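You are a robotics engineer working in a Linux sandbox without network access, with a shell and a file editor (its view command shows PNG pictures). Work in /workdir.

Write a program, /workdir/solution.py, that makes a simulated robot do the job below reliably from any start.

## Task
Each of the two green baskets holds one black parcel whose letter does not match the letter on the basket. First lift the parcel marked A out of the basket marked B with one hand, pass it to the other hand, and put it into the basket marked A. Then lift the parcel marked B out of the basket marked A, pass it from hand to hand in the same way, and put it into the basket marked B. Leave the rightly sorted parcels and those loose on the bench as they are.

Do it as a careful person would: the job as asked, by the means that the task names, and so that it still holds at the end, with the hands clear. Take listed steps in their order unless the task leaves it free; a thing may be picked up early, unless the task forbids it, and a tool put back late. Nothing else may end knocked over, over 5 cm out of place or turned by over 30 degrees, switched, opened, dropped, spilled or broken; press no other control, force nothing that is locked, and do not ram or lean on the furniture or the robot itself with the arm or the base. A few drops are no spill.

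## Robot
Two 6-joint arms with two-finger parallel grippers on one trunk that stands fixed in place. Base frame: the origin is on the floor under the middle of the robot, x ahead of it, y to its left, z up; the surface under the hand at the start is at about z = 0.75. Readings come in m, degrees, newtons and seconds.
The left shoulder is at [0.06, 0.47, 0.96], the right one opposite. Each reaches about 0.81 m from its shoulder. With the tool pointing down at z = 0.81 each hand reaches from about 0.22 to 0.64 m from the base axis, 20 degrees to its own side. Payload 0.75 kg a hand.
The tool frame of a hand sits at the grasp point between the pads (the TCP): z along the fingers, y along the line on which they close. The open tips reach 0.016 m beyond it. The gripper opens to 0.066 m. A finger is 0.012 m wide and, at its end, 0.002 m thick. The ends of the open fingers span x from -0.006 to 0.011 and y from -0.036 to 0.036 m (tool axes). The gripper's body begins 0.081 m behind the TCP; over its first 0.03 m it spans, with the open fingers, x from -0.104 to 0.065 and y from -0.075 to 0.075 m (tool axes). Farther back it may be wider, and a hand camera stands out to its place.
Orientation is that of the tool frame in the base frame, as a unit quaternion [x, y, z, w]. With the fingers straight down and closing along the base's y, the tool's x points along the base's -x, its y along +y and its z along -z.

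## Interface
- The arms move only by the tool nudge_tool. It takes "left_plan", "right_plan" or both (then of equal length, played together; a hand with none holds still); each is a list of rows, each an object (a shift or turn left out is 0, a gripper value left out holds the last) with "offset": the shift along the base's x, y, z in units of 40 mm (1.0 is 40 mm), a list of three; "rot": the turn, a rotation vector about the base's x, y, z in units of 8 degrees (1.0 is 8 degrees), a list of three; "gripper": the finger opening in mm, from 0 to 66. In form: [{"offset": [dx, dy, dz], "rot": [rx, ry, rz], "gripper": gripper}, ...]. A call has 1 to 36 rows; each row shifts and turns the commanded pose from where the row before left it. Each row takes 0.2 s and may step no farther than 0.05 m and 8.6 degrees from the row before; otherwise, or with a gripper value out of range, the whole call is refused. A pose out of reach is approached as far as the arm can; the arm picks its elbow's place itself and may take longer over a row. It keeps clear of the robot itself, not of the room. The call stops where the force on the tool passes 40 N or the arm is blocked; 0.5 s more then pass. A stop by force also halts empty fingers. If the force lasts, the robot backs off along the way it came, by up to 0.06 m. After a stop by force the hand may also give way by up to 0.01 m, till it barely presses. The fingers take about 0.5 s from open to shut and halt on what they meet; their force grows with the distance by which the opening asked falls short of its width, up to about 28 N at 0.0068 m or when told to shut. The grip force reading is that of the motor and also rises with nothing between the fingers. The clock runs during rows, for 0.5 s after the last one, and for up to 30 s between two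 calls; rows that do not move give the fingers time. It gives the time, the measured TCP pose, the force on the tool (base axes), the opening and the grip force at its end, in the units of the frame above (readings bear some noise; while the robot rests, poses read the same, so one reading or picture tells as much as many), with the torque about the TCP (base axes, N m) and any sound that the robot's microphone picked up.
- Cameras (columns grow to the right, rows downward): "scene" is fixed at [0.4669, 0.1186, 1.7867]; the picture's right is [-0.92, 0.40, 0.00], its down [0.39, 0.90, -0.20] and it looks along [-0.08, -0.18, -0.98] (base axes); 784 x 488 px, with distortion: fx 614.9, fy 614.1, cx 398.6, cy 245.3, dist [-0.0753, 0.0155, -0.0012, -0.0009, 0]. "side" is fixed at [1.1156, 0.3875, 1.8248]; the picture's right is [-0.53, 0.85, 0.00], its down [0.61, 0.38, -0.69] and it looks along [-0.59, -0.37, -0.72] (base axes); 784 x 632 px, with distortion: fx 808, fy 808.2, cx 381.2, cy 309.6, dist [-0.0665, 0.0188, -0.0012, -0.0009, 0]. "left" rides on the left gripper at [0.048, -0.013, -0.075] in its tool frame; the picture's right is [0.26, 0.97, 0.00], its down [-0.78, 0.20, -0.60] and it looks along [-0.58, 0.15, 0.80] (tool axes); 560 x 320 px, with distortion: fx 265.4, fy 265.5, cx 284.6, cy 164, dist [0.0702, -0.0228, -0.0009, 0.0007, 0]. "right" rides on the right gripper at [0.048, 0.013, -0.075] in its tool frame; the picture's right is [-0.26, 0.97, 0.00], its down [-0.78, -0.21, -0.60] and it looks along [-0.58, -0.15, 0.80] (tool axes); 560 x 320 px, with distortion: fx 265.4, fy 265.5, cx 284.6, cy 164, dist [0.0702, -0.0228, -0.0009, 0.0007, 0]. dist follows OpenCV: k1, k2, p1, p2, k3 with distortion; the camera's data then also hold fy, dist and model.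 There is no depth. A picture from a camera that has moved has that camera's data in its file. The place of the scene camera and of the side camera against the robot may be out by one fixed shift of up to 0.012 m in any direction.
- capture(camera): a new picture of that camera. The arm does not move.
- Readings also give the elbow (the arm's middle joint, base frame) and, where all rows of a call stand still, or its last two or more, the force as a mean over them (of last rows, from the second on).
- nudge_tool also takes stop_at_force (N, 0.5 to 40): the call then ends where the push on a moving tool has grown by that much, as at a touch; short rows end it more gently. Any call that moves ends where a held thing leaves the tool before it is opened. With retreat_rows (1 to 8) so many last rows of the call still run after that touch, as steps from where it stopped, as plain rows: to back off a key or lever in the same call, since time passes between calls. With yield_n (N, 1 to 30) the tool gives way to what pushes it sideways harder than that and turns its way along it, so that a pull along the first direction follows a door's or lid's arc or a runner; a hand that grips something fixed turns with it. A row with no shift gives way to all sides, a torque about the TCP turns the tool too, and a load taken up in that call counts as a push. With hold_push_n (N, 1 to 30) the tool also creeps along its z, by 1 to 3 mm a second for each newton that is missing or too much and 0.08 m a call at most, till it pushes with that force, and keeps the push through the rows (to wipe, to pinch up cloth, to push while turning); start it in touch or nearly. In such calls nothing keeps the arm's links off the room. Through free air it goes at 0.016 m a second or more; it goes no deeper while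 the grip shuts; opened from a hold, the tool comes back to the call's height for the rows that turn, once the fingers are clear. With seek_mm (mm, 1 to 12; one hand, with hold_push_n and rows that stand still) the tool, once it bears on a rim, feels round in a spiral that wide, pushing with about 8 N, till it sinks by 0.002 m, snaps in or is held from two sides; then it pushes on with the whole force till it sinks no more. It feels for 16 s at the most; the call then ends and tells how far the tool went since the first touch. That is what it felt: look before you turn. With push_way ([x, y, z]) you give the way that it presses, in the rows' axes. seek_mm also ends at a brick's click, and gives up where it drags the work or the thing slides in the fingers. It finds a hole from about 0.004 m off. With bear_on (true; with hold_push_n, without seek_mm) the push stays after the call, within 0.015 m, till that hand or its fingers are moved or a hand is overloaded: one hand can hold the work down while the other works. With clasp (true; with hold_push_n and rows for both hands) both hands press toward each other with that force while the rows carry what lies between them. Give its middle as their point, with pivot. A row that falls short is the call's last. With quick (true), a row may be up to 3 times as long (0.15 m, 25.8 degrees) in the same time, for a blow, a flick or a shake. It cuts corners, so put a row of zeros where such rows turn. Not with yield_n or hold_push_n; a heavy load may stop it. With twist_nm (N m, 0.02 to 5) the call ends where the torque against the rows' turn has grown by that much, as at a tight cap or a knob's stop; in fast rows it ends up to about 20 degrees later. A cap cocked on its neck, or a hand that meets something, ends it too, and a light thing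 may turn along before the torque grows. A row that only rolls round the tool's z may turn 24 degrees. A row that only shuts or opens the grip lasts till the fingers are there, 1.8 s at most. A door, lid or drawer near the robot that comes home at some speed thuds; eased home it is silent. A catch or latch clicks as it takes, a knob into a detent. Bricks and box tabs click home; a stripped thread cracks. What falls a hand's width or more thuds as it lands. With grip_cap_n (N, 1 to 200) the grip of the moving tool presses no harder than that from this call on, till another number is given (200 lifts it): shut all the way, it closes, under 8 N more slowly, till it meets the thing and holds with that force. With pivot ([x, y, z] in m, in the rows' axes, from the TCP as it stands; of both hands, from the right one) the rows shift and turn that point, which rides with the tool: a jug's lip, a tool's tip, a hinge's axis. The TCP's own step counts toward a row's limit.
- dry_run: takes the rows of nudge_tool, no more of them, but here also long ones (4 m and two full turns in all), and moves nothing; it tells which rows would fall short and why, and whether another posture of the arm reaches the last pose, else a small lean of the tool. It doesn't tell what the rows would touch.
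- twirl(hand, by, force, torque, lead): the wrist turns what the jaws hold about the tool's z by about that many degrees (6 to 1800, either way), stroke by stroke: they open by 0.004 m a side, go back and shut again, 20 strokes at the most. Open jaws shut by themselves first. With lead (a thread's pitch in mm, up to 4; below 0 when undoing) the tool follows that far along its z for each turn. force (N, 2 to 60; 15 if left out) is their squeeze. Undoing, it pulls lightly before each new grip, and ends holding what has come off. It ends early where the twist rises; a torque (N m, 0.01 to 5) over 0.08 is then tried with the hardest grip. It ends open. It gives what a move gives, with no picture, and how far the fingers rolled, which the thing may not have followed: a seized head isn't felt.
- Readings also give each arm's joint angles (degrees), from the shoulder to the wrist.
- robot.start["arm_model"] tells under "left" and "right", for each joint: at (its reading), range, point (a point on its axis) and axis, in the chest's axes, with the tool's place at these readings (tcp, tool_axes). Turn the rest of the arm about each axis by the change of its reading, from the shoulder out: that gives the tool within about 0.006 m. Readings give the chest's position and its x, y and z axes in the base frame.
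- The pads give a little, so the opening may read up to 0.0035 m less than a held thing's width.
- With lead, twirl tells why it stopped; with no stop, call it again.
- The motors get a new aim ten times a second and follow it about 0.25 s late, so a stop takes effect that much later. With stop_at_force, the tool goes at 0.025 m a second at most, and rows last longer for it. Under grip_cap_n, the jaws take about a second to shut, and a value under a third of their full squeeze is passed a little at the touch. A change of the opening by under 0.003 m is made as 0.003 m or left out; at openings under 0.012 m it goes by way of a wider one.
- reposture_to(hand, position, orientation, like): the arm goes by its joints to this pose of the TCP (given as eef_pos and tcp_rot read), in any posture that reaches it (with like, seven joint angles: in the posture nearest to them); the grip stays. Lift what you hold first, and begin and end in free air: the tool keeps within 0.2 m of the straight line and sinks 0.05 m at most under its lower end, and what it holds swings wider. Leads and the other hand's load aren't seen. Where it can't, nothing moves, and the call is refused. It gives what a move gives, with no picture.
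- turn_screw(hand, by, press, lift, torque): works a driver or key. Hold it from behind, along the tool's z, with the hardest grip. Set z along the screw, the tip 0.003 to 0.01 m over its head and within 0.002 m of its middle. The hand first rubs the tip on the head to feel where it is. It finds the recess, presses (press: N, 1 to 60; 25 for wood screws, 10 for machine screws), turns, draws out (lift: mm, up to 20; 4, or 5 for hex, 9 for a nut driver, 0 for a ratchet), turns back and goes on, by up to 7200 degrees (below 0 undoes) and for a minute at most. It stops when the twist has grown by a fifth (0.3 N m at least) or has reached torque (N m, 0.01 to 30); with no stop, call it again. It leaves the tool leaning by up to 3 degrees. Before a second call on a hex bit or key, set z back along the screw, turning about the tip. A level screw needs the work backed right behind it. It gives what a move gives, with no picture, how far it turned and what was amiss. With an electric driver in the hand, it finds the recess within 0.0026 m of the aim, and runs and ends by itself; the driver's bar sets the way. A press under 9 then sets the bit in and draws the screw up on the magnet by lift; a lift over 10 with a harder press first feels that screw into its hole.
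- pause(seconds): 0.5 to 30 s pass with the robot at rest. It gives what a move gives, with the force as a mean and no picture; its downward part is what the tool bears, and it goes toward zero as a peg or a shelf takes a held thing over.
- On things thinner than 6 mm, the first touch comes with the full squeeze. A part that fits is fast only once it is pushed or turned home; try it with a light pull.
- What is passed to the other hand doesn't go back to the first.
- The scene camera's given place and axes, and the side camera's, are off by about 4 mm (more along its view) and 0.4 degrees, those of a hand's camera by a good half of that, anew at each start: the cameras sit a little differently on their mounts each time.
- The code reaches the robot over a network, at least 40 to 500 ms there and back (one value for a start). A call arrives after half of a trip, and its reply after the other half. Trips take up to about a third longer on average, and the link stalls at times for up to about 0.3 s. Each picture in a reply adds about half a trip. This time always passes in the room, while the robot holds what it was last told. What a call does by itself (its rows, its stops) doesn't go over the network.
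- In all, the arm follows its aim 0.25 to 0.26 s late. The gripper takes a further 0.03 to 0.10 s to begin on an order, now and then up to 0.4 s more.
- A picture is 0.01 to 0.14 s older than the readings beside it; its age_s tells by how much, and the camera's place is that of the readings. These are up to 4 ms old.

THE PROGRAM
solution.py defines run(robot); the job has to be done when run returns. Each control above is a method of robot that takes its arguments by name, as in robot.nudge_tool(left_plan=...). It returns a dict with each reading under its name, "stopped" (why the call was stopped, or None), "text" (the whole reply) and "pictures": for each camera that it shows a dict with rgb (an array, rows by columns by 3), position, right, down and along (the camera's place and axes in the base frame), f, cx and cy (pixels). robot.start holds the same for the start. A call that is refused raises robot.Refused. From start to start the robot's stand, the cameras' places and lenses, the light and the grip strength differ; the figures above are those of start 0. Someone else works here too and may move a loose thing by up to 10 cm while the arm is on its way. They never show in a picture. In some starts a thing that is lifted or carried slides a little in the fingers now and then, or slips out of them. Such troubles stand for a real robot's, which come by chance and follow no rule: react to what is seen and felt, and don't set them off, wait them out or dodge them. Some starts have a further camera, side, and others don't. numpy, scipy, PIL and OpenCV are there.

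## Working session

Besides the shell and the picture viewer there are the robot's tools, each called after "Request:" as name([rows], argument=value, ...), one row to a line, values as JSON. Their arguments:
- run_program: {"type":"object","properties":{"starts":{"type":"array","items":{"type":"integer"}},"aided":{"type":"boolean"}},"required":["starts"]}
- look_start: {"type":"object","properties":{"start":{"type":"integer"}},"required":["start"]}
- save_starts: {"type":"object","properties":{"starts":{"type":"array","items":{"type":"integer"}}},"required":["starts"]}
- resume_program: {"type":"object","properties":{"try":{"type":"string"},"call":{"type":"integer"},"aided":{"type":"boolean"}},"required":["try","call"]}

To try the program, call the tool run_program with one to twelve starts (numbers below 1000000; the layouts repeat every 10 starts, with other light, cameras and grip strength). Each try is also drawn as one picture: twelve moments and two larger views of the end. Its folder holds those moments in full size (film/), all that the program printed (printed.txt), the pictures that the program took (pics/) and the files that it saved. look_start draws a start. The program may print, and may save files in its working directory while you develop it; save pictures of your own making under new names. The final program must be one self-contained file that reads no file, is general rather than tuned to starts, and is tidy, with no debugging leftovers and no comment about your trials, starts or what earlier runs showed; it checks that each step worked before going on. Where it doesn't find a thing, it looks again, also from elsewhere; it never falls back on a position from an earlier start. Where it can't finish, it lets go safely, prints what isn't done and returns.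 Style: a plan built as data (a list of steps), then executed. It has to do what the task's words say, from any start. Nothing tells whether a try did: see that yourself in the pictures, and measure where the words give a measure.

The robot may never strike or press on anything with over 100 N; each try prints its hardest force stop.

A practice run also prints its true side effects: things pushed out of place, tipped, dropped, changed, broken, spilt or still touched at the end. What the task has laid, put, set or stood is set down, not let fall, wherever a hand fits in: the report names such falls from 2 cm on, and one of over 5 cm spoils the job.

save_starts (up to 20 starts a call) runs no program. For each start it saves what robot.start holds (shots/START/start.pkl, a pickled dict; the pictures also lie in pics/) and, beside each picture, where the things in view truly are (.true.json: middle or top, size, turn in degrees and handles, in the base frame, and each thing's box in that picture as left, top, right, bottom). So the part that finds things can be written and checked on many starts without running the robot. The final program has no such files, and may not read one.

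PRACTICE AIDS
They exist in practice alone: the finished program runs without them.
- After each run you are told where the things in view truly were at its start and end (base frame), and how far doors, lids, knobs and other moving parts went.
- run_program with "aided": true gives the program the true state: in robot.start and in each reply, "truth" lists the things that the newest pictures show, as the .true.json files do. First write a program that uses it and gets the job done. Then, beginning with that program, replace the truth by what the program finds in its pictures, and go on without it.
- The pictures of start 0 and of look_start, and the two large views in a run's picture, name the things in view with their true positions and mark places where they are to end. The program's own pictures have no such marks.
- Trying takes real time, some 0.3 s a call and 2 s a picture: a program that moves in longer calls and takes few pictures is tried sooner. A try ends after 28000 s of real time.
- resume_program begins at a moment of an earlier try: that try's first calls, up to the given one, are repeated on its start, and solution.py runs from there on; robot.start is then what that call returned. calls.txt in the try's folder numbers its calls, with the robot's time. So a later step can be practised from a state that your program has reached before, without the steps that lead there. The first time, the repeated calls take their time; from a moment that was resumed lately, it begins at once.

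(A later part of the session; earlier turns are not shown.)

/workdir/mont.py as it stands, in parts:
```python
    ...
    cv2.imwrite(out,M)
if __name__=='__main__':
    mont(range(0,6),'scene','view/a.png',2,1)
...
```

View /workdir/view/a.png

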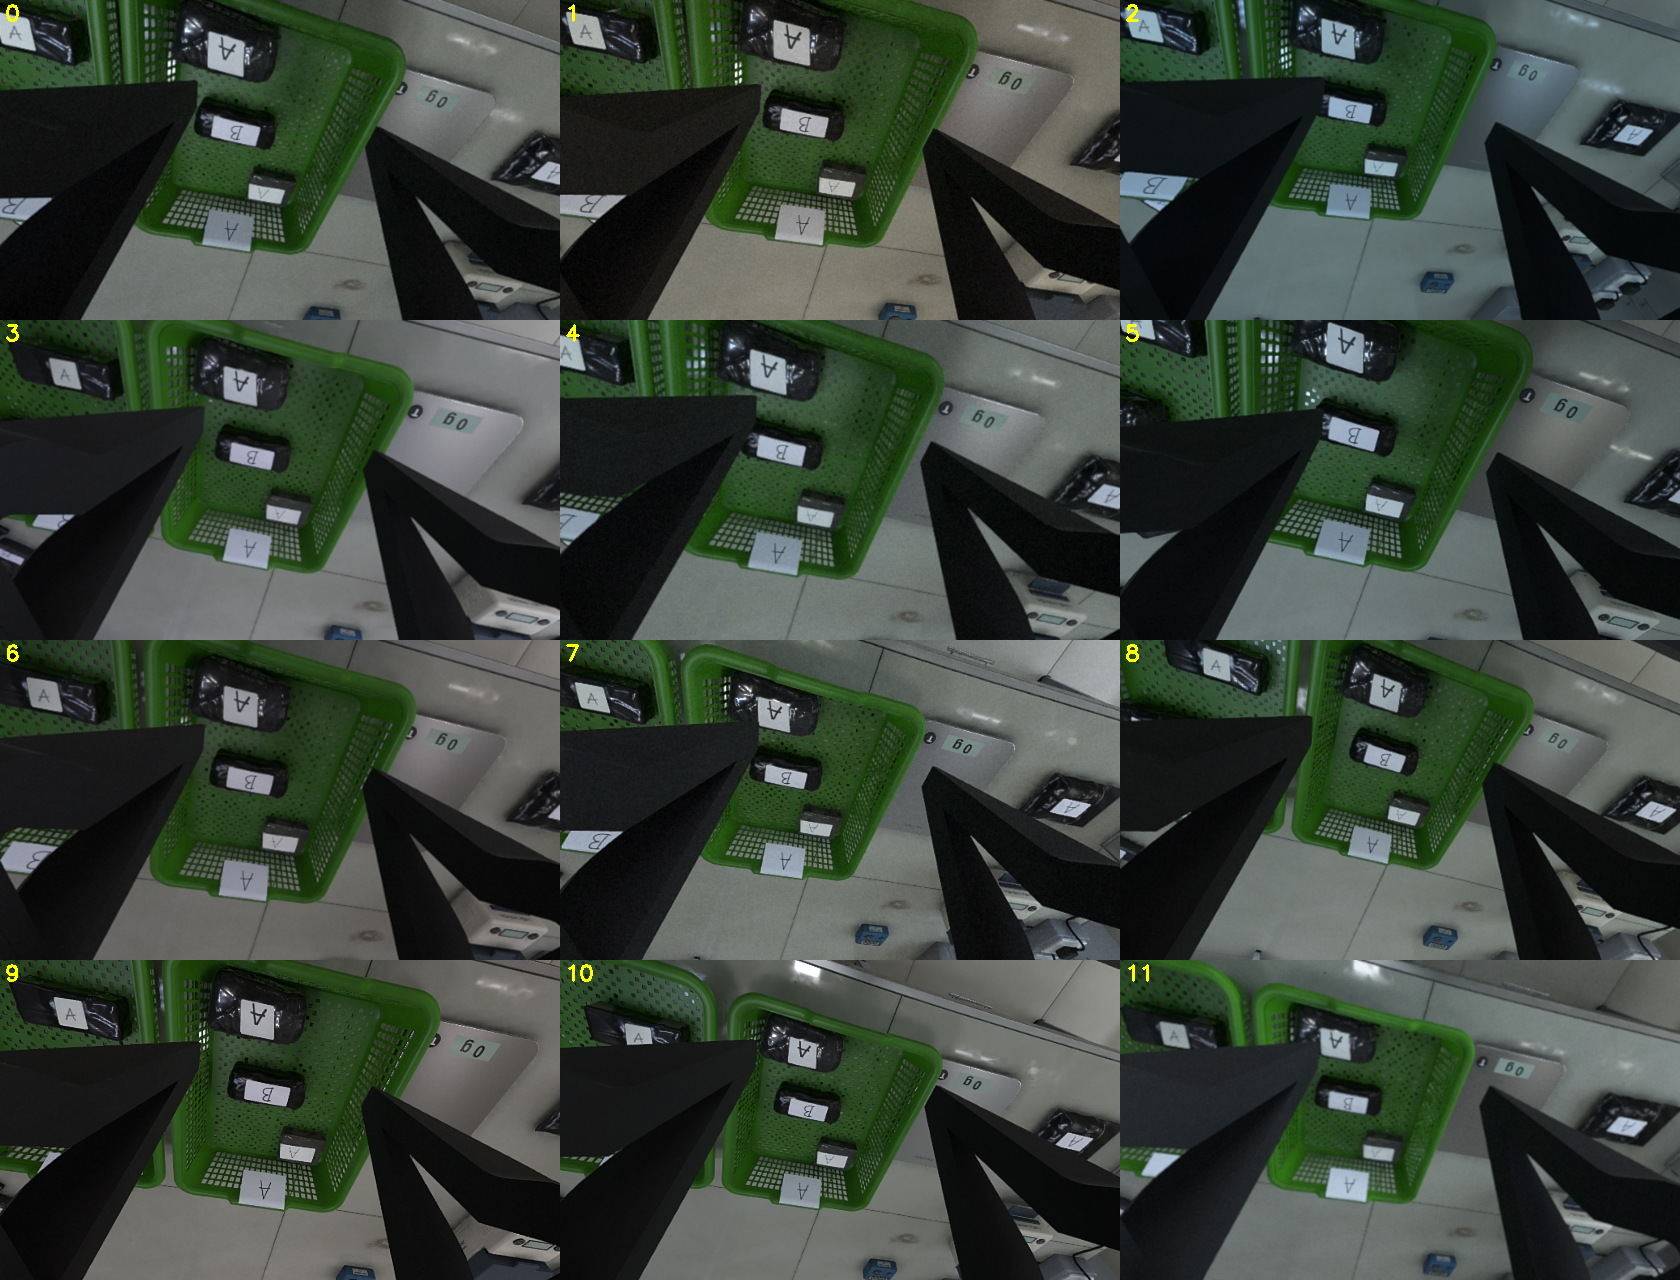

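View /workdir/view/c.png

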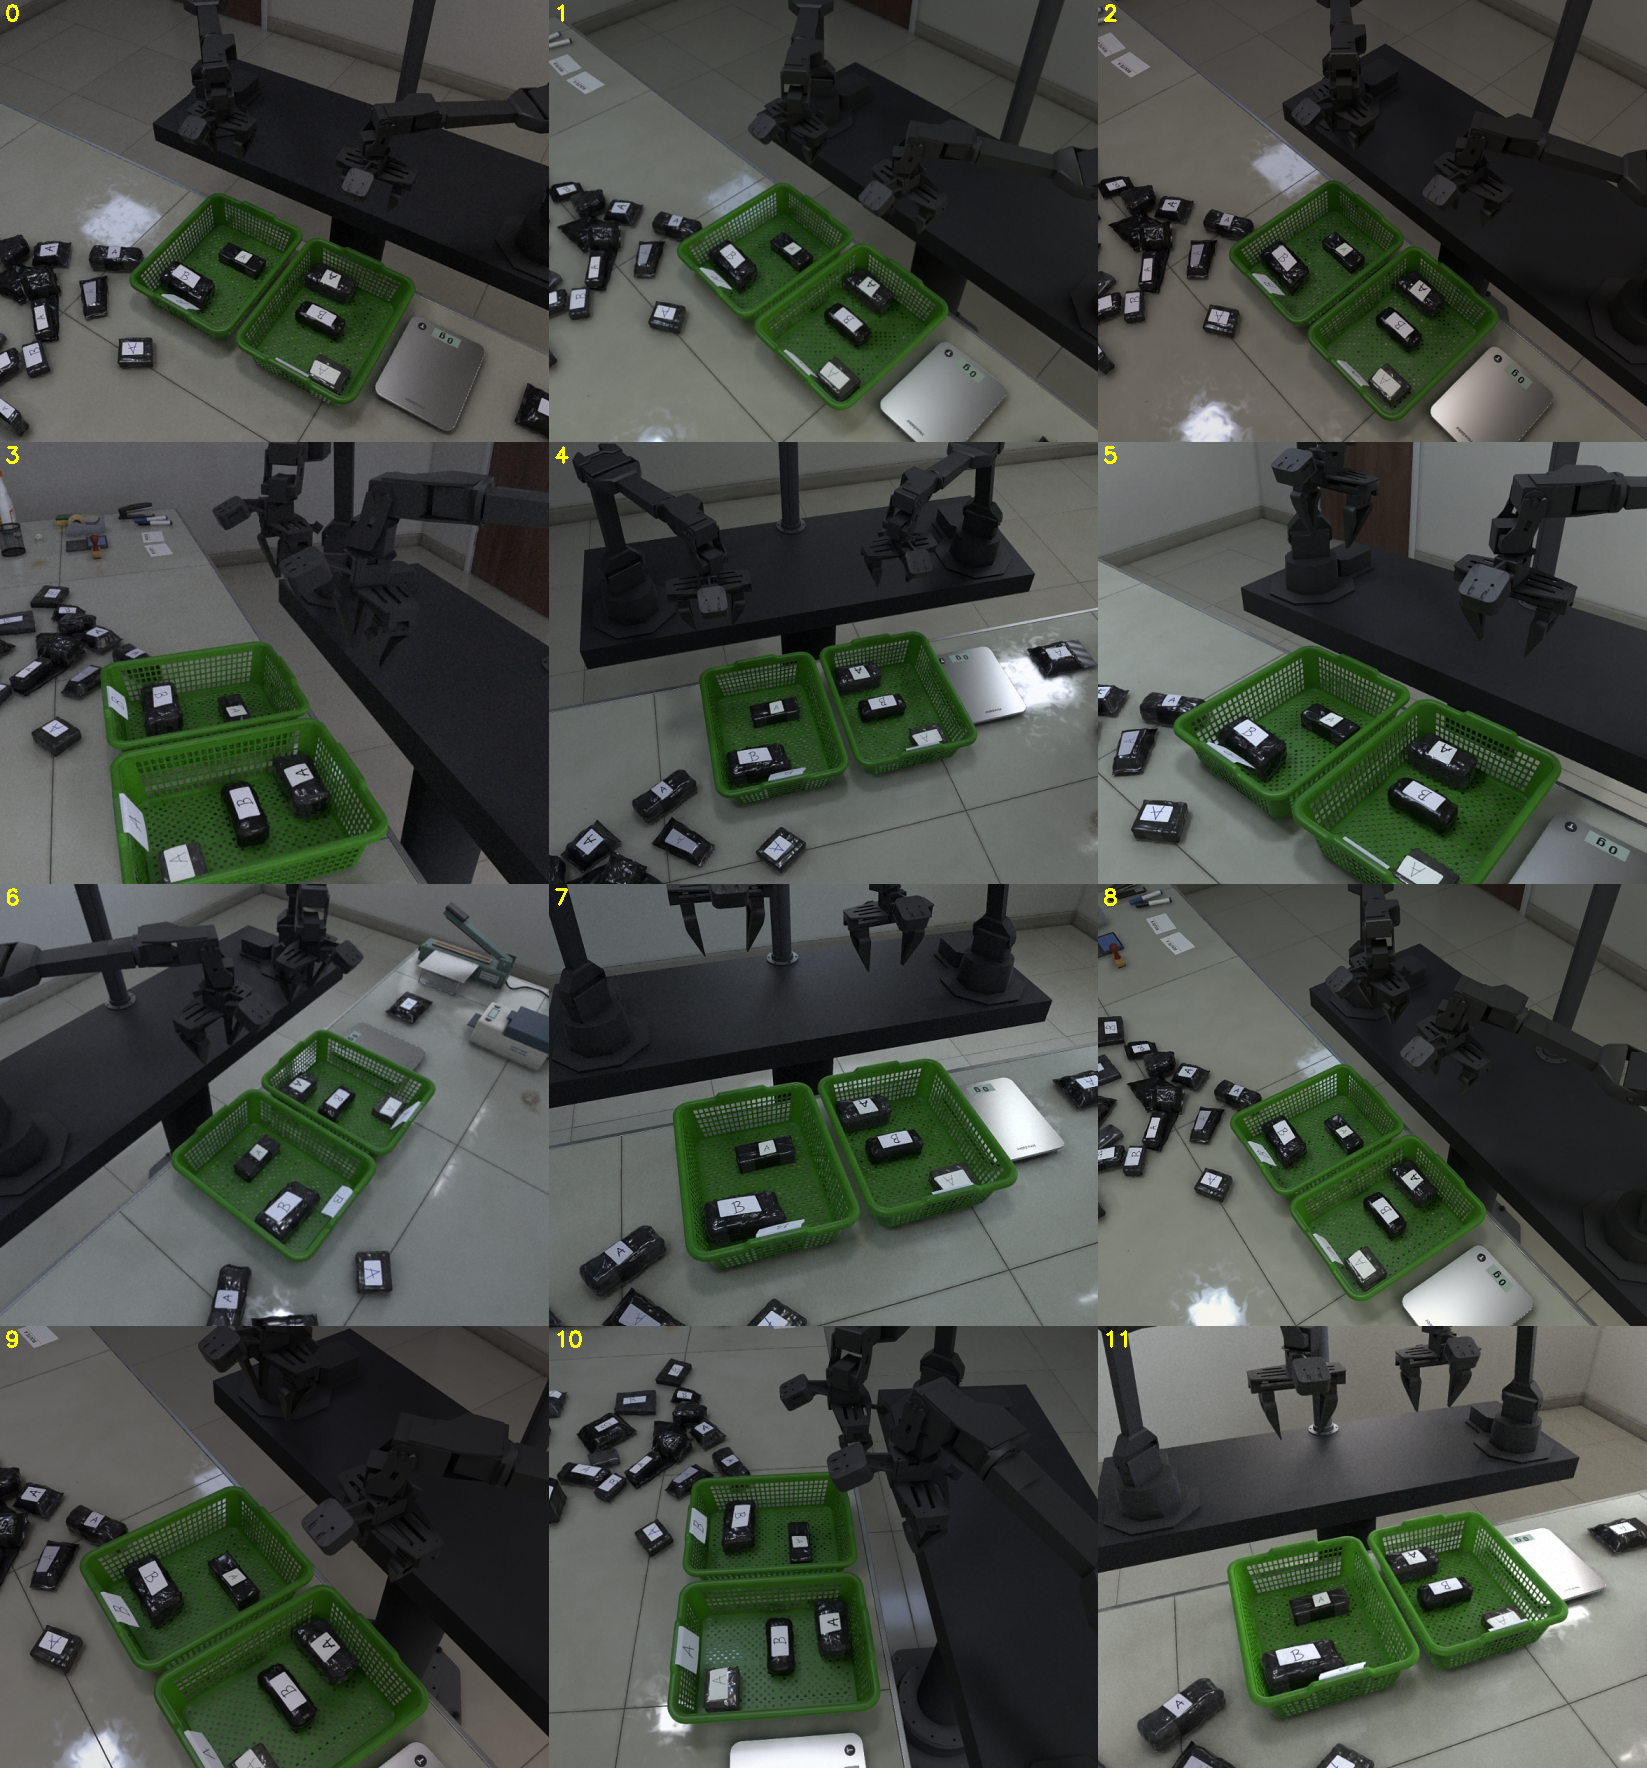

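```bash
cd /workdir; cat > dump2.py <<'E'
import pickle, json, glob, os, numpy as np,sys
for s in sorted(int(x) for x in os.listdir('shots')):
    d=pickle.load(open(f'shots/{s}/start.pkl','rb'))
    seen={}
    for f in glob.glob(f'shots/{s}/pics/*.true.json'):
        for t in json.load(open(f))['things']:
            seen[(t['name'],tuple(t['centre']))]=t
    b=sorted([t['centre'] for t in seen.values() if t['name']=='basket'],key=lambda c:c[1])
    a=[t for t in seen.values() if t['name'].startswith('11 by 5')]
    p=d['pictures']['scene']
    print(s,list(d['pictures']),b[0],[(t['centre'][:2],t['yaw']) for t in a],p['position'],round(p['f']), d['left_opening'])
E
python3 dump2.py
```

```text
0 ['scene', 'right', 'left', 'side'] [0.48, -0.151, 0.8] [([0.42, -0.13], -90.0), ([0.47, 0.11], -90.0)] [0.4669 0.1186 1.7867] 615 0.0659
1 ['scene', 'right', 'left', 'side'] [0.48, -0.201, 0.8] [([0.42, -0.18], -90.0), ([0.47, 0.06], -90.0)] [ 0.7124 -0.1239  1.7387] 525 0.0659
2 ['scene', 'right', 'left', 'side'] [0.43, -0.151, 0.8] [([0.37, -0.13], -90.0), ([0.42, 0.11], -90.0)] [0.3313 0.1514 1.7822] 608 0.066
3 ['scene', 'right', 'left', 'side'] [0.48, -0.151, 0.8] [([0.42, -0.13], -90.0), ([0.47, 0.11], -90.0)] [0.3737 0.1733 1.7772] 589 0.066
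4 ['scene', 'right', 'left', 'side'] [0.48, -0.201, 0.8] [([0.42, -0.18], -90.0), ([0.47, 0.06], -90.0)] [0.7055 0.0393 1.7374] 572 0.0659
5 ['scene', 'right', 'left', 'side'] [0.43, -0.151, 0.8] [([0.37, -0.13], -90.0), ([0.42, 0.11], -90.0)] [ 0.648  -0.0324  1.7468] 558 0.066
6 ['scene', 'right', 'left', 'side'] [0.48, -0.151, 0.8] [([0.42, -0.13], -90.0), ([0.47, 0.11], -90.0)] [0.6223 0.0404 1.7696] 562 0.0659
7 ['scene', 'right', 'left', 'side'] [0.48, -0.201, 0.8] [([0.42, -0.18], -90.0), ([0.47, 0.06], -90.0)] [0.4474 0.1477 1.7706] 615 0.0659
8 ['scene', 'right', 'left', 'side'] [0.43, -0.151, 0.8] [([0.37, -0.13], -90.0), ([0.42, 0.11], -90.0)] [ 0.4153 -0.0358  1.7967] 550 0.066
9 ['scene', 'right', 'left', 'side'] [0.48, -0.151, 0.8] [([0.42, -0.13], -90.0), ([0.47, 0.11], -90.0)] [ 0.5684 -0.2344  1.7521] 457 0.066
10 ['scene', 'right', 'left', 'side'] [0.48, -0.151, 0.8] [([0.42, -0.13], -90.0), ([0.47, 0.11], -90.0)] [ 0.6232 -0.0061  1.771 ] 562 0.066
11 ['scene', 'right', 'left', 'side'] [0.48, -0.201, 0.8] [([0.42, -0.18], -90.0), ([0.47, 0.06], -90.0)] [0.5771 0.0091 1.7784] 608 0.066
12 ['scene', 'right', 'left', 'side'] [0.43, -0.151, 0.8] [([0.37, -0.13], -90.0), ([0.42, 0.11], -90.0)] [0.6188 0.1828 1.733 ] 608 0.0661
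13 ['scene', 'right', 'left', 'side'] [0.48, -0.151, 0.8] [([0.42, -0.13], -90.0), ([0.47, 0.11], -90.0)] [0.2945 0.1301 1.7783] 556 0.066
14 ['scene', 'right', 'left', 'side'] [0.48, -0.201, 0.8] [([0.42, -0.18], -90.0), ([0.47, 0.06], -90.0)] [0.5255 0.1497 1.7627] 615 0.066
15 ['scene', 'right', 'left', 'side'] [0.43, -0.151, 0.8] [([0.37, -0.13], -90.0), ([0.42, 0.11], -90.0)] [0.4033 0.0608 1.7946] 615 0.0659
16 ['scene', 'right', 'left', 'side'] [0.48, -0.151, 0.8] [([0.42, -0.13], -90.0), ([0.47, 0.11], -90.0)] [ 0.5066 -0.0343  1.7929] 548 0.0661
17 ['scene', 'right', 'left', 'side'] [0.48, -0.201, 0.8] [([0.42, -0.18], -90.0), ([0.47, 0.06], -90.0)] [ 0.3394 -0.0062  1.7932] 526 0.066
18 ['scene', 'right', 'left', 'side'] [0.43, -0.151, 0.8] [([0.37, -0.13], -90.0), ([0.42, 0.11], -90.0)] [ 0.2884 -0.0494  1.7947] 566 0.066
19 ['scene', 'right', 'left', 'side'] [0.48, -0.151, 0.8] [([0.42, -0.13], -90.0), ([0.47, 0.11], -90.0)] [0.7047 0.057  2.1094] 615 0.0659
1020 ['scene', 'right', 'left', 'side'] [0.48, -0.151, 0.8] [([0.42, -0.13], -90.0), ([0.47, 0.11], -90.0)] [0.5304 0.1969 1.7632] 615 0.0659
2131 ['scene', 'right', 'left', 'side'] [0.48, -0.201, 0.8] [([0.42, -0.18], -90.0), ([0.47, 0.06], -90.0)] [0.5235 0.1335 2.1265] 615 0.066
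3242 ['scene', 'right', 'left', 'side'] [0.43, -0.151, 0.8] [([0.37, -0.13], -90.0), ([0.42, 0.11], -90.0)] [ 0.2496 -0.2131  1.7659] 614 0.0661
4353 ['scene', 'right', 'left', 'side'] [0.48, -0.151, 0.8] [([0.42, -0.13], -90.0), ([0.47, 0.11], -90.0)] [0.4638 0.045  1.7952] 500 0.0659
5464 ['scene', 'right', 'left', 'side'] [0.48, -0.201, 0.8] [([0.42, -0.18], -90.0), ([0.47, 0.06], -90.0)] [ 0.6809 -0.0052  1.7509] 564 0.066
6575 ['scene', 'right', 'left', 'side'] [0.43, -0.151, 0.8] [([0.37, -0.13], -90.0), ([0.42, 0.11], -90.0)] [0.5346 0.1144 1.7706] 615 0.0661
7686 ['scene', 'right', 'left', 'side'] [0.48, -0.151, 0.8] [([0.42, -0.13], -90.0), ([0.47, 0.11], -90.0)] [0.511  0.0796 1.7877] 615 0.066
8797 ['scene', 'right', 'left', 'side'] [0.48, -0.201, 0.8] [([0.42, -0.18], -90.0), ([0.47, 0.06], -90.0)] [0.5208 0.0442 1.7842] 615 0.0659
9808 ['scene', 'right', 'left', 'side'] [0.43, -0.151, 0.8] [([0.37, -0.13], -90.0), ([0.42, 0.11], -90.0)] [0.632  0.0045 1.7528] 555 0.0661
10919 ['scene', 'right', 'left', 'side'] [0.48, -0.151, 0.8] [([0.42, -0.13], -90.0), ([0.47, 0.11], -90.0)] [ 0.5075 -0.263   1.7534] 460 0.0661
123450 ['scene', 'right', 'left', 'side'] [0.48, -0.151, 0.8] [([0.42, -0.13], -90.0), ([0.47, 0.11], -90.0)] [0.3605 0.0503 1.7951] 572 0.0661
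234561 ['scene', 'right', 'left', 'side'] [0.48, -0.201, 0.8] [([0.42, -0.18], -90.0), ([0.47, 0.06], -90.0)] [ 0.5714 -0.2681  1.7555] 446 0.0659
345672 ['scene', 'right', 'left', 'side'] [0.43, -0.151, 0.8] [([0.37, -0.13], -90.0), ([0.42, 0.11], -90.0)] [0.3744 0.1923 2.1311] 615 0.066
456783 ['scene', 'right', 'left', 'side'] [0.48, -0.151, 0.8] [([0.42, -0.13], -90.0), ([0.47, 0.11], -90.0)] [ 0.33   -0.0021  1.7948] 555 0.0659
567894 ['scene', 'right', 'left', 'side'] [0.48, -0.201, 0.8] [([0.42, -0.18], -90.0), ([0.47, 0.06], -90.0)] [ 0.3812 -0.1599  1.7916] 615 0.066
678905 ['scene', 'right', 'left', 'side'] [0.43, -0.151, 0.8] [([0.37, -0.13], -90.0), ([0.42, 0.11], -90.0)] [0.5283 0.0625 1.7783] 592 0.066
789016 ['scene', 'right', 'left', 'side'] [0.48, -0.151, 0.8] [([0.42, -0.13], -90.0), ([0.47, 0.11], -90.0)] [ 0.375  -0.0726  1.7957] 598 0.0661
890127 ['scene', 'right', 'left', 'side'] [0.48, -0.201, 0.8] [([0.42, -0.18], -90.0), ([0.47, 0.06], -90.0)] [ 0.6202 -0.0943  1.7707] 551 0.0661
901238 ['scene', 'right', 'left', 'side'] [0.43, -0.151, 0.8] [([0.37, -0.13], -90.0), ([0.42, 0.11], -90.0)] [ 0.5189 -0.0165  1.7835] 565 0.066
999999 ['scene', 'right', 'left', 'side'] [0.48, -0.151, 0.8] [([0.42, -0.13], -90.0), ([0.47, 0.11], -90.0)] [0.3087 0.3108 2.0993] 615 0.0661
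```

```bash
cd /workdir; cat > solution.py <<'E'
import numpy as np, pickle, os, sys, time
from scipy.spatial.transform import Rotation as Rot
LOG=[]
def pose(r,h): return np.array(r[h+'_eef_pos']), Rot.from_quat(r[h+'_tcp_rot'])
def rows(p0,R0,p1,R1,n=None,grip=None):
    d=p1-p0; rv=(R1*R0.inv()).as_rotvec(degrees=True)
    if n is None: n=int(max(2,np.ceil(np.linalg.norm(d)/0.03),np.ceil(np.linalg.norm(rv)/7)))
    out=[dict(offset=list(d/n/0.04),rot=list(rv/n/8)) for _ in range(n)]
    if grip is not None:
        for o in out: o['gripper']=grip
    return out
def tool(h,tilt,yaw=0):
    s=1 if h=='right' else -1
    x=np.array([0,s,0.]); z=np.array([0,0,-1.]); R=Rot.from_matrix(np.c_[x,np.cross(z,x),z])
    return Rot.from_euler('z',yaw,degrees=True)*Rot.from_euler('x',s*tilt,degrees=True)*R
def run(robot):
    print(os.getcwd(), sys.version, os.listdir('.'), os.cpu_count())
    print([a for a in dir(robot) if not a.startswith('_')])
    r=robot.start
    LOG.append(r)
    def go(tl,tr,tag):
        nonlocal r
        pl,Rl=pose(r,'left'); pr,Rr=pose(r,'right')
        n=max(len(rows(pl,Rl,*tl)),len(rows(pr,Rr,*tr)))
        a,b=rows(pl,Rl,*tl,n=n),rows(pr,Rr,*tr,n=n)
        if tag=='a':
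            print(robot.dry_run(left_plan=a,right_plan=b))
        r=robot.nudge_tool(left_plan=a,right_plan=b)
        print(tag,r['time_s'],r['stopped'],list(r['pictures']))
        for h,t in (('left',tl),('right',tr)):
            p,R=pose(r,h); print('  ',h,np.round((p-t[0])*1000,1),np.round((R*t[1].inv()).as_rotvec(degrees=True),1),r[h+'_joint angles'],r[h+'_force'])
        LOG.append(r)
    def snap(*cams):
        for c in cams:
            q=robot.capture(camera=c); LOG.append(q)
        return q
    L=(np.array([0.47,0.14,0.98]),tool('left',30)); Rr=(np.array([0.42,-0.16,0.98]),tool('right',30))
    go(L,Rr,'a'); print(r['text']); print(r.keys())
    q=snap('scene','side','left','right'); print(q['text']); print(q.keys())
    go(L,Rr,'b')
    go(L,Rr,'c')
    for z in (0.93,0.88):
        L=(np.array([0.47,0.14,z]),tool('left',20)); Rr=(np.array([0.42,-0.16,z]),tool('right',20))
        go(L,Rr,'d'); snap('scene','side','left','right')
    L=(np.array([0.42,0.06,1.0]),tool('left',35)); Rr=(np.array([0.42,-0.06,1.0]),tool('right',35))
    go(L,Rr,'e'); snap('scene','side','left','right')
    for k in range(3):
        r=robot.nudge_tool(left_plan=[{}]*2,right_plan=[{}]*2); print(r['left_eef_pos'],r['right_eef_pos'],r['time_s'])
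    for k in range(4):
        r=robot.nudge_tool(left_plan=[{'offset':[0,0,0.05]}]*1,right_plan=[{'offset':[0.05,0,0]}]*1); print(r['left_eef_pos'],r['right_eef_pos'],r['time_s'])
    for k in range(4):
        r=robot.nudge_tool(left_plan=[{'offset':[0,0,-0.05]}]*1,right_plan=[{'offset':[-0.05,0,0]}]*1); print(r['left_eef_pos'],r['right_eef_pos'],r['time_s'])
    r=robot.pause(seconds=1); print(r['text'])
    pickle.dump(LOG,open('log.pkl','wb'))
E
```

```text
(no output)
```

Request:
run_program(starts=[7], aided=true)

```text
start 7: the program ran to its end; ended at 26 s after 35 calls; force stops 0; side effects: none; picture: runs/003_start7/film.png
truly, at the start (base frame, m): 11 by 5 by 3 cm boxed parcel middle [0.42, -0.18, 0.77], turned -90.0 degrees; basket middle [0.48, 0.08, 0.799], turned -90.0 degrees; 11 by 5 by 4 cm bundled parcel middle [0.47, 0.06, 0.775], turned -90.0 degrees; basket middle [0.48, -0.201, 0.8], turned -90.0 degrees; 11 by 7 by 5 cm bundled parcel middle [0.371, 0.031, 0.778], turned -91.0 degrees; parcel scale tare button middle [0.364, 0.255, 0.769], slid to -0.0 (shut 0.0, open 0.002); parcel scale middle [0.45, 0.31, 0.759], turned -90.0 degrees; 8 by 6 by 3 cm boxed parcel middle [0.575, 0.135, 0.767], turned -90.0 degrees; 13 by 7 by 5 cm bundled parcel middle [0.55, -0.242, 0.778], turned -92.0 degrees
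truly, at the end (base frame, m): 11 by 5 by 3 cm boxed parcel middle [0.42, -0.18, 0.77], turned -90.0 degrees; basket middle [0.48, 0.08, 0.799], turned -90.0 degrees; 11 by 5 by 4 cm bundled parcel middle [0.47, 0.06, 0.775], turned -90.0 degrees; basket middle [0.48, -0.201, 0.8], turned -90.0 degrees; 11 by 7 by 5 cm bundled parcel middle [0.371, 0.031, 0.778], turned -91.0 degrees; 8 by 6 by 3 cm boxed parcel middle [0.575, 0.135, 0.767], turned -90.0 degrees; parcel scale tare button middle [0.364, 0.255, 0.769], slid to -0.0 (shut 0.0, open 0.002); 13 by 7 by 5 cm bundled parcel middle [0.55, -0.242, 0.778], turned -92.0 degrees; parcel scale middle [0.45, 0.31, 0.759], turned -90.0 degrees; 8 by 6 by 2 cm boxed parcel middle [0.742, -0.234, 0.761], turned -56.0 degrees
truly, parts that move: parcel scale tare button slides from 0 (shut) to 2 (open) mm: -0 at the start, -0 to -0 on the way, -0 at the end
es'])
b 5.8 None []
   left [ 0.  -0.2 -0.7] [ 0.4 -0.1  0.5] [29.5, 23.8, 0.0, 77.3, 28.0, 65.7, 111.1] [-0.3, 1.1, 5.3]
   right [ 0.2  0.2 -2.5] [-0.   0.3 -0.4] [30.3, 13.9, 0.0, 92.8, 29.8, 60.6, 108.8] [-3.9, -1.5, 1.1]
c 6.8 None []
   left [ 1.1  0.3 -0.7] [-0.3  0.2  0.4] [29.1, 23.9, 0.0, 77.3, 28.9, 65.8, 110.6] [-1.6, 0.9, 2.9]
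   right [ 0.1  0.1 -2.9] [-0.   0.4 -0.4] [30.2, 14.0, 0.0, 92.8, 29.9, 60.7, 108.7] [-1.3, -0.5, 2.1]
d 8.0 None []
   left [-2.4  4.7 -3. ] [-0.1  0.7 -0.4] [32.0, 28.4, 0.0, 77.3, 19.2, 65.2, 115.1] [-14.1, 10.0, 0.4]
   right [-2.3 -2.1  0.4] [0.1 0.5 0.6] [33.6, 18.6, 0.0, 92.5, 19.8, 59.6, 114.4] [-12.8, -9.2, -0.5]
d 10.4 None []
   left [ 2.8 -2.1  5.6] [ 0.1 -0.5  0. ] [32.7, 32.0, 0.0, 79.5, 19.4, 58.6, 113.8] [2.7, -1.2, 6.3]
   right [4.1 0.8 4.9] [ 0.  -0.6 -0.1] [33.8, 22.7, 0.0, 95.4, 20.9, 51.7, 112.2] [2.9, 1.0, 5.0]
e 13.3 None []
   left [ -0.4   1.6 -30.7] [2.1 2.1 0. ] [39.3, 25.1, 0.0, 78.2, 30.8, 59.6, 118.1] [2.4, -0.9, -7.5]
   right [ -3.3  -2.  -16.3] [-1.1  0.5 -0.6] [39.7, 22.8, 0.0, 79.5, 30.4, 58.4, 118.6] [-10.2, -7.4, -5.3]
[0.4202, 0.061, 0.9699] [0.417, -0.0612, 0.9858] 15.5
[0.4202, 0.061, 0.9699] [0.417, -0.0612, 0.9858] 16.6
[0.4202, 0.061, 0.9699] [0.417, -0.0612, 0.9858] 17.6
[0.4202, 0.0612, 0.9721] [0.4175, -0.0605, 0.9879] 18.5
[0.4204, 0.0605, 0.9738] [0.4197, -0.0599, 0.992] 19.4
[0.4205, 0.0601, 0.9759] [0.4215, -0.0591, 0.9923] 20.3
[0.4192, 0.0597, 0.9779] [0.4237, -0.0597, 0.9918] 21.1
[0.4191, 0.0597, 0.9781] [0.4239, -0.0598, 0.992] 22.0
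[0.4196, 0.0595, 0.9782] [0.4233, -0.0598, 0.9902] 22.9
[0.42, 0.0595, 0.9784] [0.4217, -0.0596, 0.9881] 23.8
[0.4206, 0.0591, 0.9775] [0.4202, -0.0591, 0.9865] 24.7
time_s: 26.3
left_eef_pos: [0.4206, 0.0591, 0.9775]
left_tcp_rot: [0.681, -0.673, 0.195, 0.214]
left_force: [14.3, -10.8, 1.2]
left_mean force: [14.02, -11.25, 0.47]
left_wrist_torque: [0.23, 0.17, -0.17]
left_opening: 0.0659
left_grip_force: 0.1
left_joint angles: [39.4, 24.7, 0.0, 77.6, 30.8, 59.6, 118.5]
left_elbow: [0.1991, 0.3559, 1.2079]
right_eef_pos: [0.4202, -0.0591, 0.9865]
right_tcp_rot: [0.679, 0.673, 0.206, -0.209]
right_force: [11.7, 7.9, 4.3]
right_mean force: [11.3, 7.59, 3.76]
right_wrist_torque: [-0.21, 0.21, 0.26]
right_opening: 0.0659
right_grip_force: 0.0
right_joint angles: [39.6, 23.5, 0.0, 77.9, 30.4, 59.1, 118.7]
right_elbow: [0.194, -0.359, 1.2108]
chest position: [-0.0001, 0.0, 0.96]
chest axes: [[1.0, 0.0, 0.0], [0.0, 1.0, 0.0], [0.0, 0.0, 1.0]]
```

```bash
cd /workdir; ls -R runs | head -80; head -c 5000 runs/003_start7/printed.txt; cat runs/003_start7/calls.txt | cut -c1-200 | head -20
```

```text
runs:
003_start7

runs/003_start7:
calls.txt
film
film.png
log.pkl
pics
printed.txt
solution.py

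runs/003_start7/film:
00_0s.png
01_4s.png
02_4s.png
03_8s.png
04_11s.png
05_11s.png
06_13s.png
07_13s.png
08_19s.png
09_24s.png
10_24s.png
11_26s.png

runs/003_start7/pics:
000_left.json
000_left.png
000_right.json
000_right.png
000_scene.json
000_scene.png
000_side.json
000_side.png
003_scene.json
003_scene.png
004_side.json
004_side.png
005_left.json
005_left.png
006_right.json
006_right.png
010_scene.json
010_scene.png
011_side.json
011_side.png
012_left.json
012_left.png
013_right.json
013_right.png
015_scene.json
015_scene.png
016_side.json
016_side.png
017_left.json
017_left.png
018_right.json
018_right.png
020_scene.json
020_scene.png
021_side.json
021_side.png
022_left.json
022_left.png
023_right.json
023_right.png
/workdir/runs/003_start7 3.13.15 (main, Aug  5 2026, 12:25:43) [GCC 15.3.0] ['.link', 'solution.py', 'printed.txt', 'pics'] 2
['Refused', 'start']
{'stopped': None, 'text': 'every row is in reach', 'every row is in reach': '', 'truth': [{'name': '11 by 5 by 3 cm boxed parcel', 'centre': [0.42, -0.18, 0.77], 'size': [0.109, 0.047, 0.033], 'yaw': -90.0, 'tilt': 0, 'foot_top_z': [0.754, 0.787]}, {'name': 'basket', 'centre': [0.48, 0.08, 0.799], 'size': [0.269, 0.342, 0.099], 'yaw': -90.0, 'tilt': 0, 'foot_top_z': [0.75, 0.849]}, {'name': '11 by 5 by 4 cm bundled parcel', 'centre': [0.47, 0.06, 0.775], 'size': [0.109, 0.05, 0.042], 'yaw': -90.0, 'tilt': 0, 'foot_top_z': [0.754, 0.796]}, {'name': 'basket', 'centre': [0.48, -0.201, 0.8], 'size': [0.269, 0.342, 0.1], 'yaw': -90.0, 'tilt': 0, 'foot_top_z': [0.75, 0.85]}, {'name': '11 by 7 by 5 cm bundled parcel', 'centre': [0.371, 0.031, 0.778], 'size': [0.113, 0.066, 0.048], 'yaw': -91.0, 'tilt': 0, 'foot_top_z': [0.754, 0.802]}, {'name': 'parcel scale tare button', 'centre': [0.364, 0.255, 0.769], 'handles':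 [[0.364, 0.255, 0.771]], 'moves': 'slides', 'axis': [0.0, 0.0, -1.0], 'now': -0.0, 'shut_open': [0.0, 0.002]}, {'name': 'parcel scale', 'centre': [0.45, 0.31, 0.759], 'size': [0.17, 0.22, 0.018], 'yaw': -90.0, 'tilt': 0, 'foot_top_z': [0.75, 0.768]}, {'name': '8 by 6 by 3 cm boxed parcel', 'centre': [0.575, 0.135, 0.767], 'size': [0.076, 0.061, 0.027], 'yaw': -90.0, 'tilt': 0, 'foot_top_z': [0.754, 0.781]}, {'name': '13 by 7 by 5 cm bundled parcel', 'centre': [0.55, -0.242, 0.778], 'size': [0.131, 0.071, 0.048], 'yaw': -92.0, 'tilt': 0, 'foot_top_z': [0.754, 0.802]}], 'pictures': {}}
a 3.6 None []
   left [-2.   0.   6.8] [ 1.  -0.7 -0.1] [29.9, 23.1, 0.0, 76.7, 26.9, 66.8, 111.7] [2.9, -0.9, 6.8]
   right [-1.9 -1.8  5.9] [-1.2 -0.7  0.1] [30.7, 12.9, 0.0, 92.2, 27.7, 61.8, 109.9] [2.6, 1.4, 6.1]
time_s: 3.6
left_eef_pos: [0.468, 0.14, 0.9868]
left_tcp_rot: [-0.683, 0.686, -0.181, -0.173]
left_force: [2.9, -0.9, 6.8]
left_wrist_torque: [0.21, 0.18, -0.2]
left_opening: 0.0659
left_grip_force: 0.0
left_joint angles: [29.9, 23.1, 0.0, 76.7, 26.9, 66.8, 111.7]
left_elbow: [0.2102, 0.3839, 1.213]
right_eef_pos: [0.4181, -0.1618, 0.9859]
right_tcp_rot: [0.683, 0.687, 0.18, -0.172]
right_force: [2.6, 1.4, 6.1]
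right_wrist_torque: [-0.21, 0.19, 0.19]
right_opening: 0.0659
right_grip_force: 0.0
right_joint angles: [30.7, 12.9, 0.0, 92.2, 27.7, 61.8, 109.9]
right_elbow: [0.1681, -0.4059, 1.239]
left joints allow a turn about the tool's z of: [280.0, -60.0]
right joints allow a turn about the tool's z of: [60.0, -280.0]
chest position: [-0.0001, 0.0, 0.96]
chest axes: [[1.0, 0.0, 0.0], [0.0, 1.0, 0.0], [0.0, 0.0, 1.0]]
dict_keys(['stopped', 'text', 'time_s', 'left_eef_pos', 'left_tcp_rot', 'left_force', 'left_wrist_torque', 'left_opening', 'left_grip_force', 'left_joint angles', 'left_elbow', 'right_eef_pos', 'right_tcp_rot', 'right_force', 'right_wrist_torque', 'right_opening', 'right_grip_force', 'right_joint angles', 'right_elbow', "left joints allow a turn about the tool's z of", "right joints allow a turn about the tool's z of", 'chest position', 'chest axes', 'truth', 'pictures'])
taken
dict_keys(['stopped', 'text', 'taken', 'truth', 'pictures'])
b 5.8 None []
   left [ 0.  -0.2 -0.7] [ 0.4 -0.1  0.5] [29.5, 23.8, 0.0, 77.3, 28.0, 65.7, 111.1] [-0.3, 1.1, 5.3]
   right [ 0.2  0.2 -2.5] [-0.   0.3 -0.4] [30.3, 13.9, 0.0, 92.8, 29.8, 60.6, 108.8] [-3.9, -1.5, 1.1]
c 6.8 None []
   left [ 1.1  0.3 -0.7] [-0.3  0.2  0.4] [29.1, 23.9, 0.0, 77.3, 28.9, 65.8, 110.6] [-1.6, 0.9, 2.9]
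   right [ 0.1  0.1 -2.9] [-0.   0.4 -0.4] [30.2, 14.0, 0.0, 92.8, 29.9, 60.7, 108.7] [-1.3, -0.5, 2.1]
d 8.0 None []
   left [-2.4  4.7 -3. ] [-0.1  0.7 -0.4] [32.0, 28.4, 0.0, 77.3, 19.2, 65.2, 115.1] [-14.1, 10.0, 0.4]
   right [-2.3 -2.1  0.4] [0.1 0.5 0.6] [33.6, 18.6, 0.0, 92.5, 19.8, 59.6, 114.4] [-12.8, -9.2, -0.5]
d 10.4 None []
   left [ 2.8 -2.1  5.6] [ 0.1 -0.5  0. ] [32.7, 32.0, 0.0, 79.5, 19.4, 58.6, 113.8] [2.7, -1.2, 6.3]
   right [4.1 0.8 4.9] [ 0.  -0.6 -0.1] [33.8, 22.7, 0.0, 95.4, 20.9, 51.7, 112.2] [2.9, 1.0, 5.0]
e 13.3 None []
   left [ -0.4   1.6 -30.7] [2.1 2.1 0. ] [39.3, 25.1, 0.0, 78.2, 30.8, 59.6, 118.1] [2.4, -0.9, -7.5]
   right [ -3.3  -2.  -16.3] [-1.1  0.5 -0.6] [39.7, 22.8, 0.0, 79.5, 30.4, 58.4, 118.6] [-10.2, -7.4, -5.3]
[0.4202, 0.061, 0.9699] [0.417, -0.0612, 0.9858] 15.5
[0.4202, 0.061, 0.9699] [0.417, -0.0612, 0.9858] 16.6
[0.4202, 0.061, 0.9699] [0.417, -0.0612, 0.9858] 17.6
[0.4202, 0.0612, 0.9721] [0.4175, -0.0605, 0.9879] 18.5
[0.4204, 0.0605, 0.9738] [0.4197, -0.0599, 0.992] 19.4
[0.4205, 0.0601, 0.9759] [0.4215, -0.0591, 0.9923] 20.3
[0.4192, 0.0597, 0.9779] [0.4237, -0.0597, 0.9918] 21.1
[0.4191, 0.0597, 0.9781] [0.4239, -0.0598, 0.992] 22.0
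[0.4196, 0.0595, 0.9782] [0.4233, -0.0598, 0.9902] 22.9
[0.42, 0.0595, 0.9784] [0.4217, -0.0596, 0.9881] 23.8
[0.4206, 0.0591, 0.9775] [0.4202, -0.0591, 0.9865] 24.7
time_s: 26.3
left_eef_pos: [0.4206, 0.051 0.2 s dry_run
2 3.6 s nudge_tool
3 3.8 s capture
4 4.0 s capture
5 4.3 s capture
6 4.6 s capture
7 5.8 s nudge_tool
8 6.8 s nudge_tool
9 8.0 s nudge_tool
10 8.2 s capture
11 8.7 s capture
12 8.9 s capture
13 9.2 s capture
14 10.4 s nudge_tool
15 10.5 s capture
16 10.8 s capture
17 11.1 s capture
18 11.3 s capture
19 13.3 s nudge_tool
20 13.5 s capture
```

View /workdir/runs/003_start7/film.png

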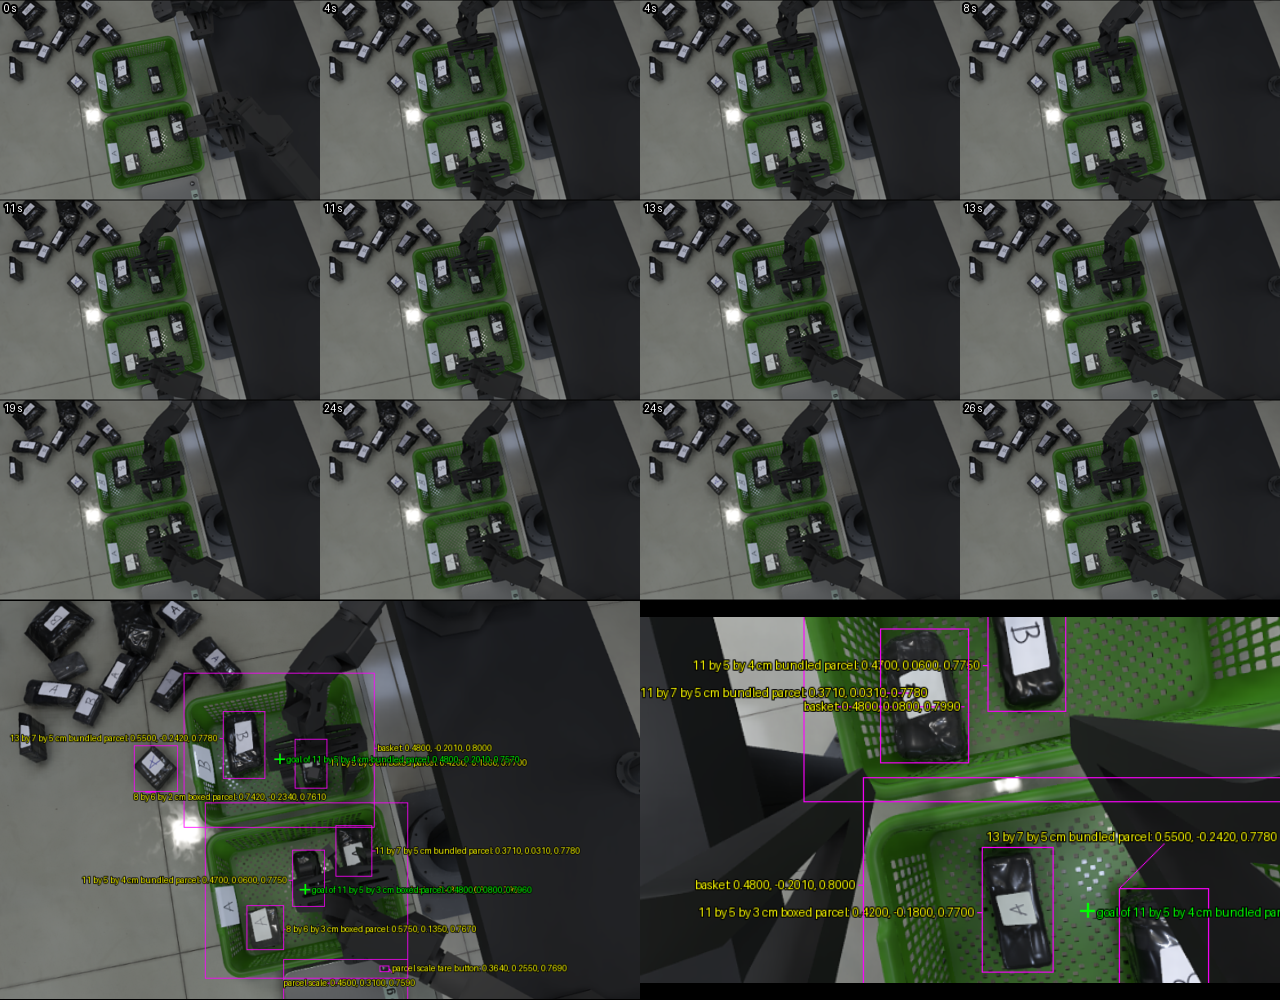

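```bash
cd /workdir; cat > m2.py <<'E'
import cv2, numpy as np, sys
def mont(files,out,cols=2,sc=1.0):
    ims=[]
    for f in files:
        im=cv2.imread(f) if isinstance(f,str) else f
        if sc!=1: im=cv2.resize(im,None,fx=sc,fy=sc,interpolation=cv2.INTER_AREA if sc<1 else cv2.INTER_CUBIC)
        im=im.copy()
        if isinstance(f,str): cv2.putText(im,f.split('/')[-1],(5,15),0,0.5,(0,255,255),1)
        ims.append(im)
    h=max(i.shape[0] for i in ims); w=max(i.shape[1] for i in ims)
    rows=(len(ims)+cols-1)//cols
    M=np.zeros((rows*h,cols*w,3),np.uint8)
    for k,i in enumerate(ims):
        M[k//cols*h:k//cols*h+i.shape[0],k%cols*w:k%cols*w+i.shape[1]]=i
    cv2.imwrite(out,M)
if __name__=='__main__':
    mont(sys.argv[4:],sys.argv[1],int(sys.argv[2]),float(sys.argv[3]))
E
d=runs/003_start7/pics; python3 m2.py view/a.png 2 1 $d/005_left.png $d/006_right.png $d/017_left.png $d/018_right.png $d/022_left.png $d/023_right.png
python3 - <<'E'
import cv2,numpy as np
from m2 import mont
d='runs/003_start7/pics/'
ims=[]
for f in ('004_side','016_side','021_side'):
    im=cv2.imread(d+f+'.png')[0:420,0:784].astype(np.float32)/255
    ims.append((im**0.55*255).astype(np.uint8))
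mont(ims,'view/b.png',2,1)
E
```

```text
(no output)
```

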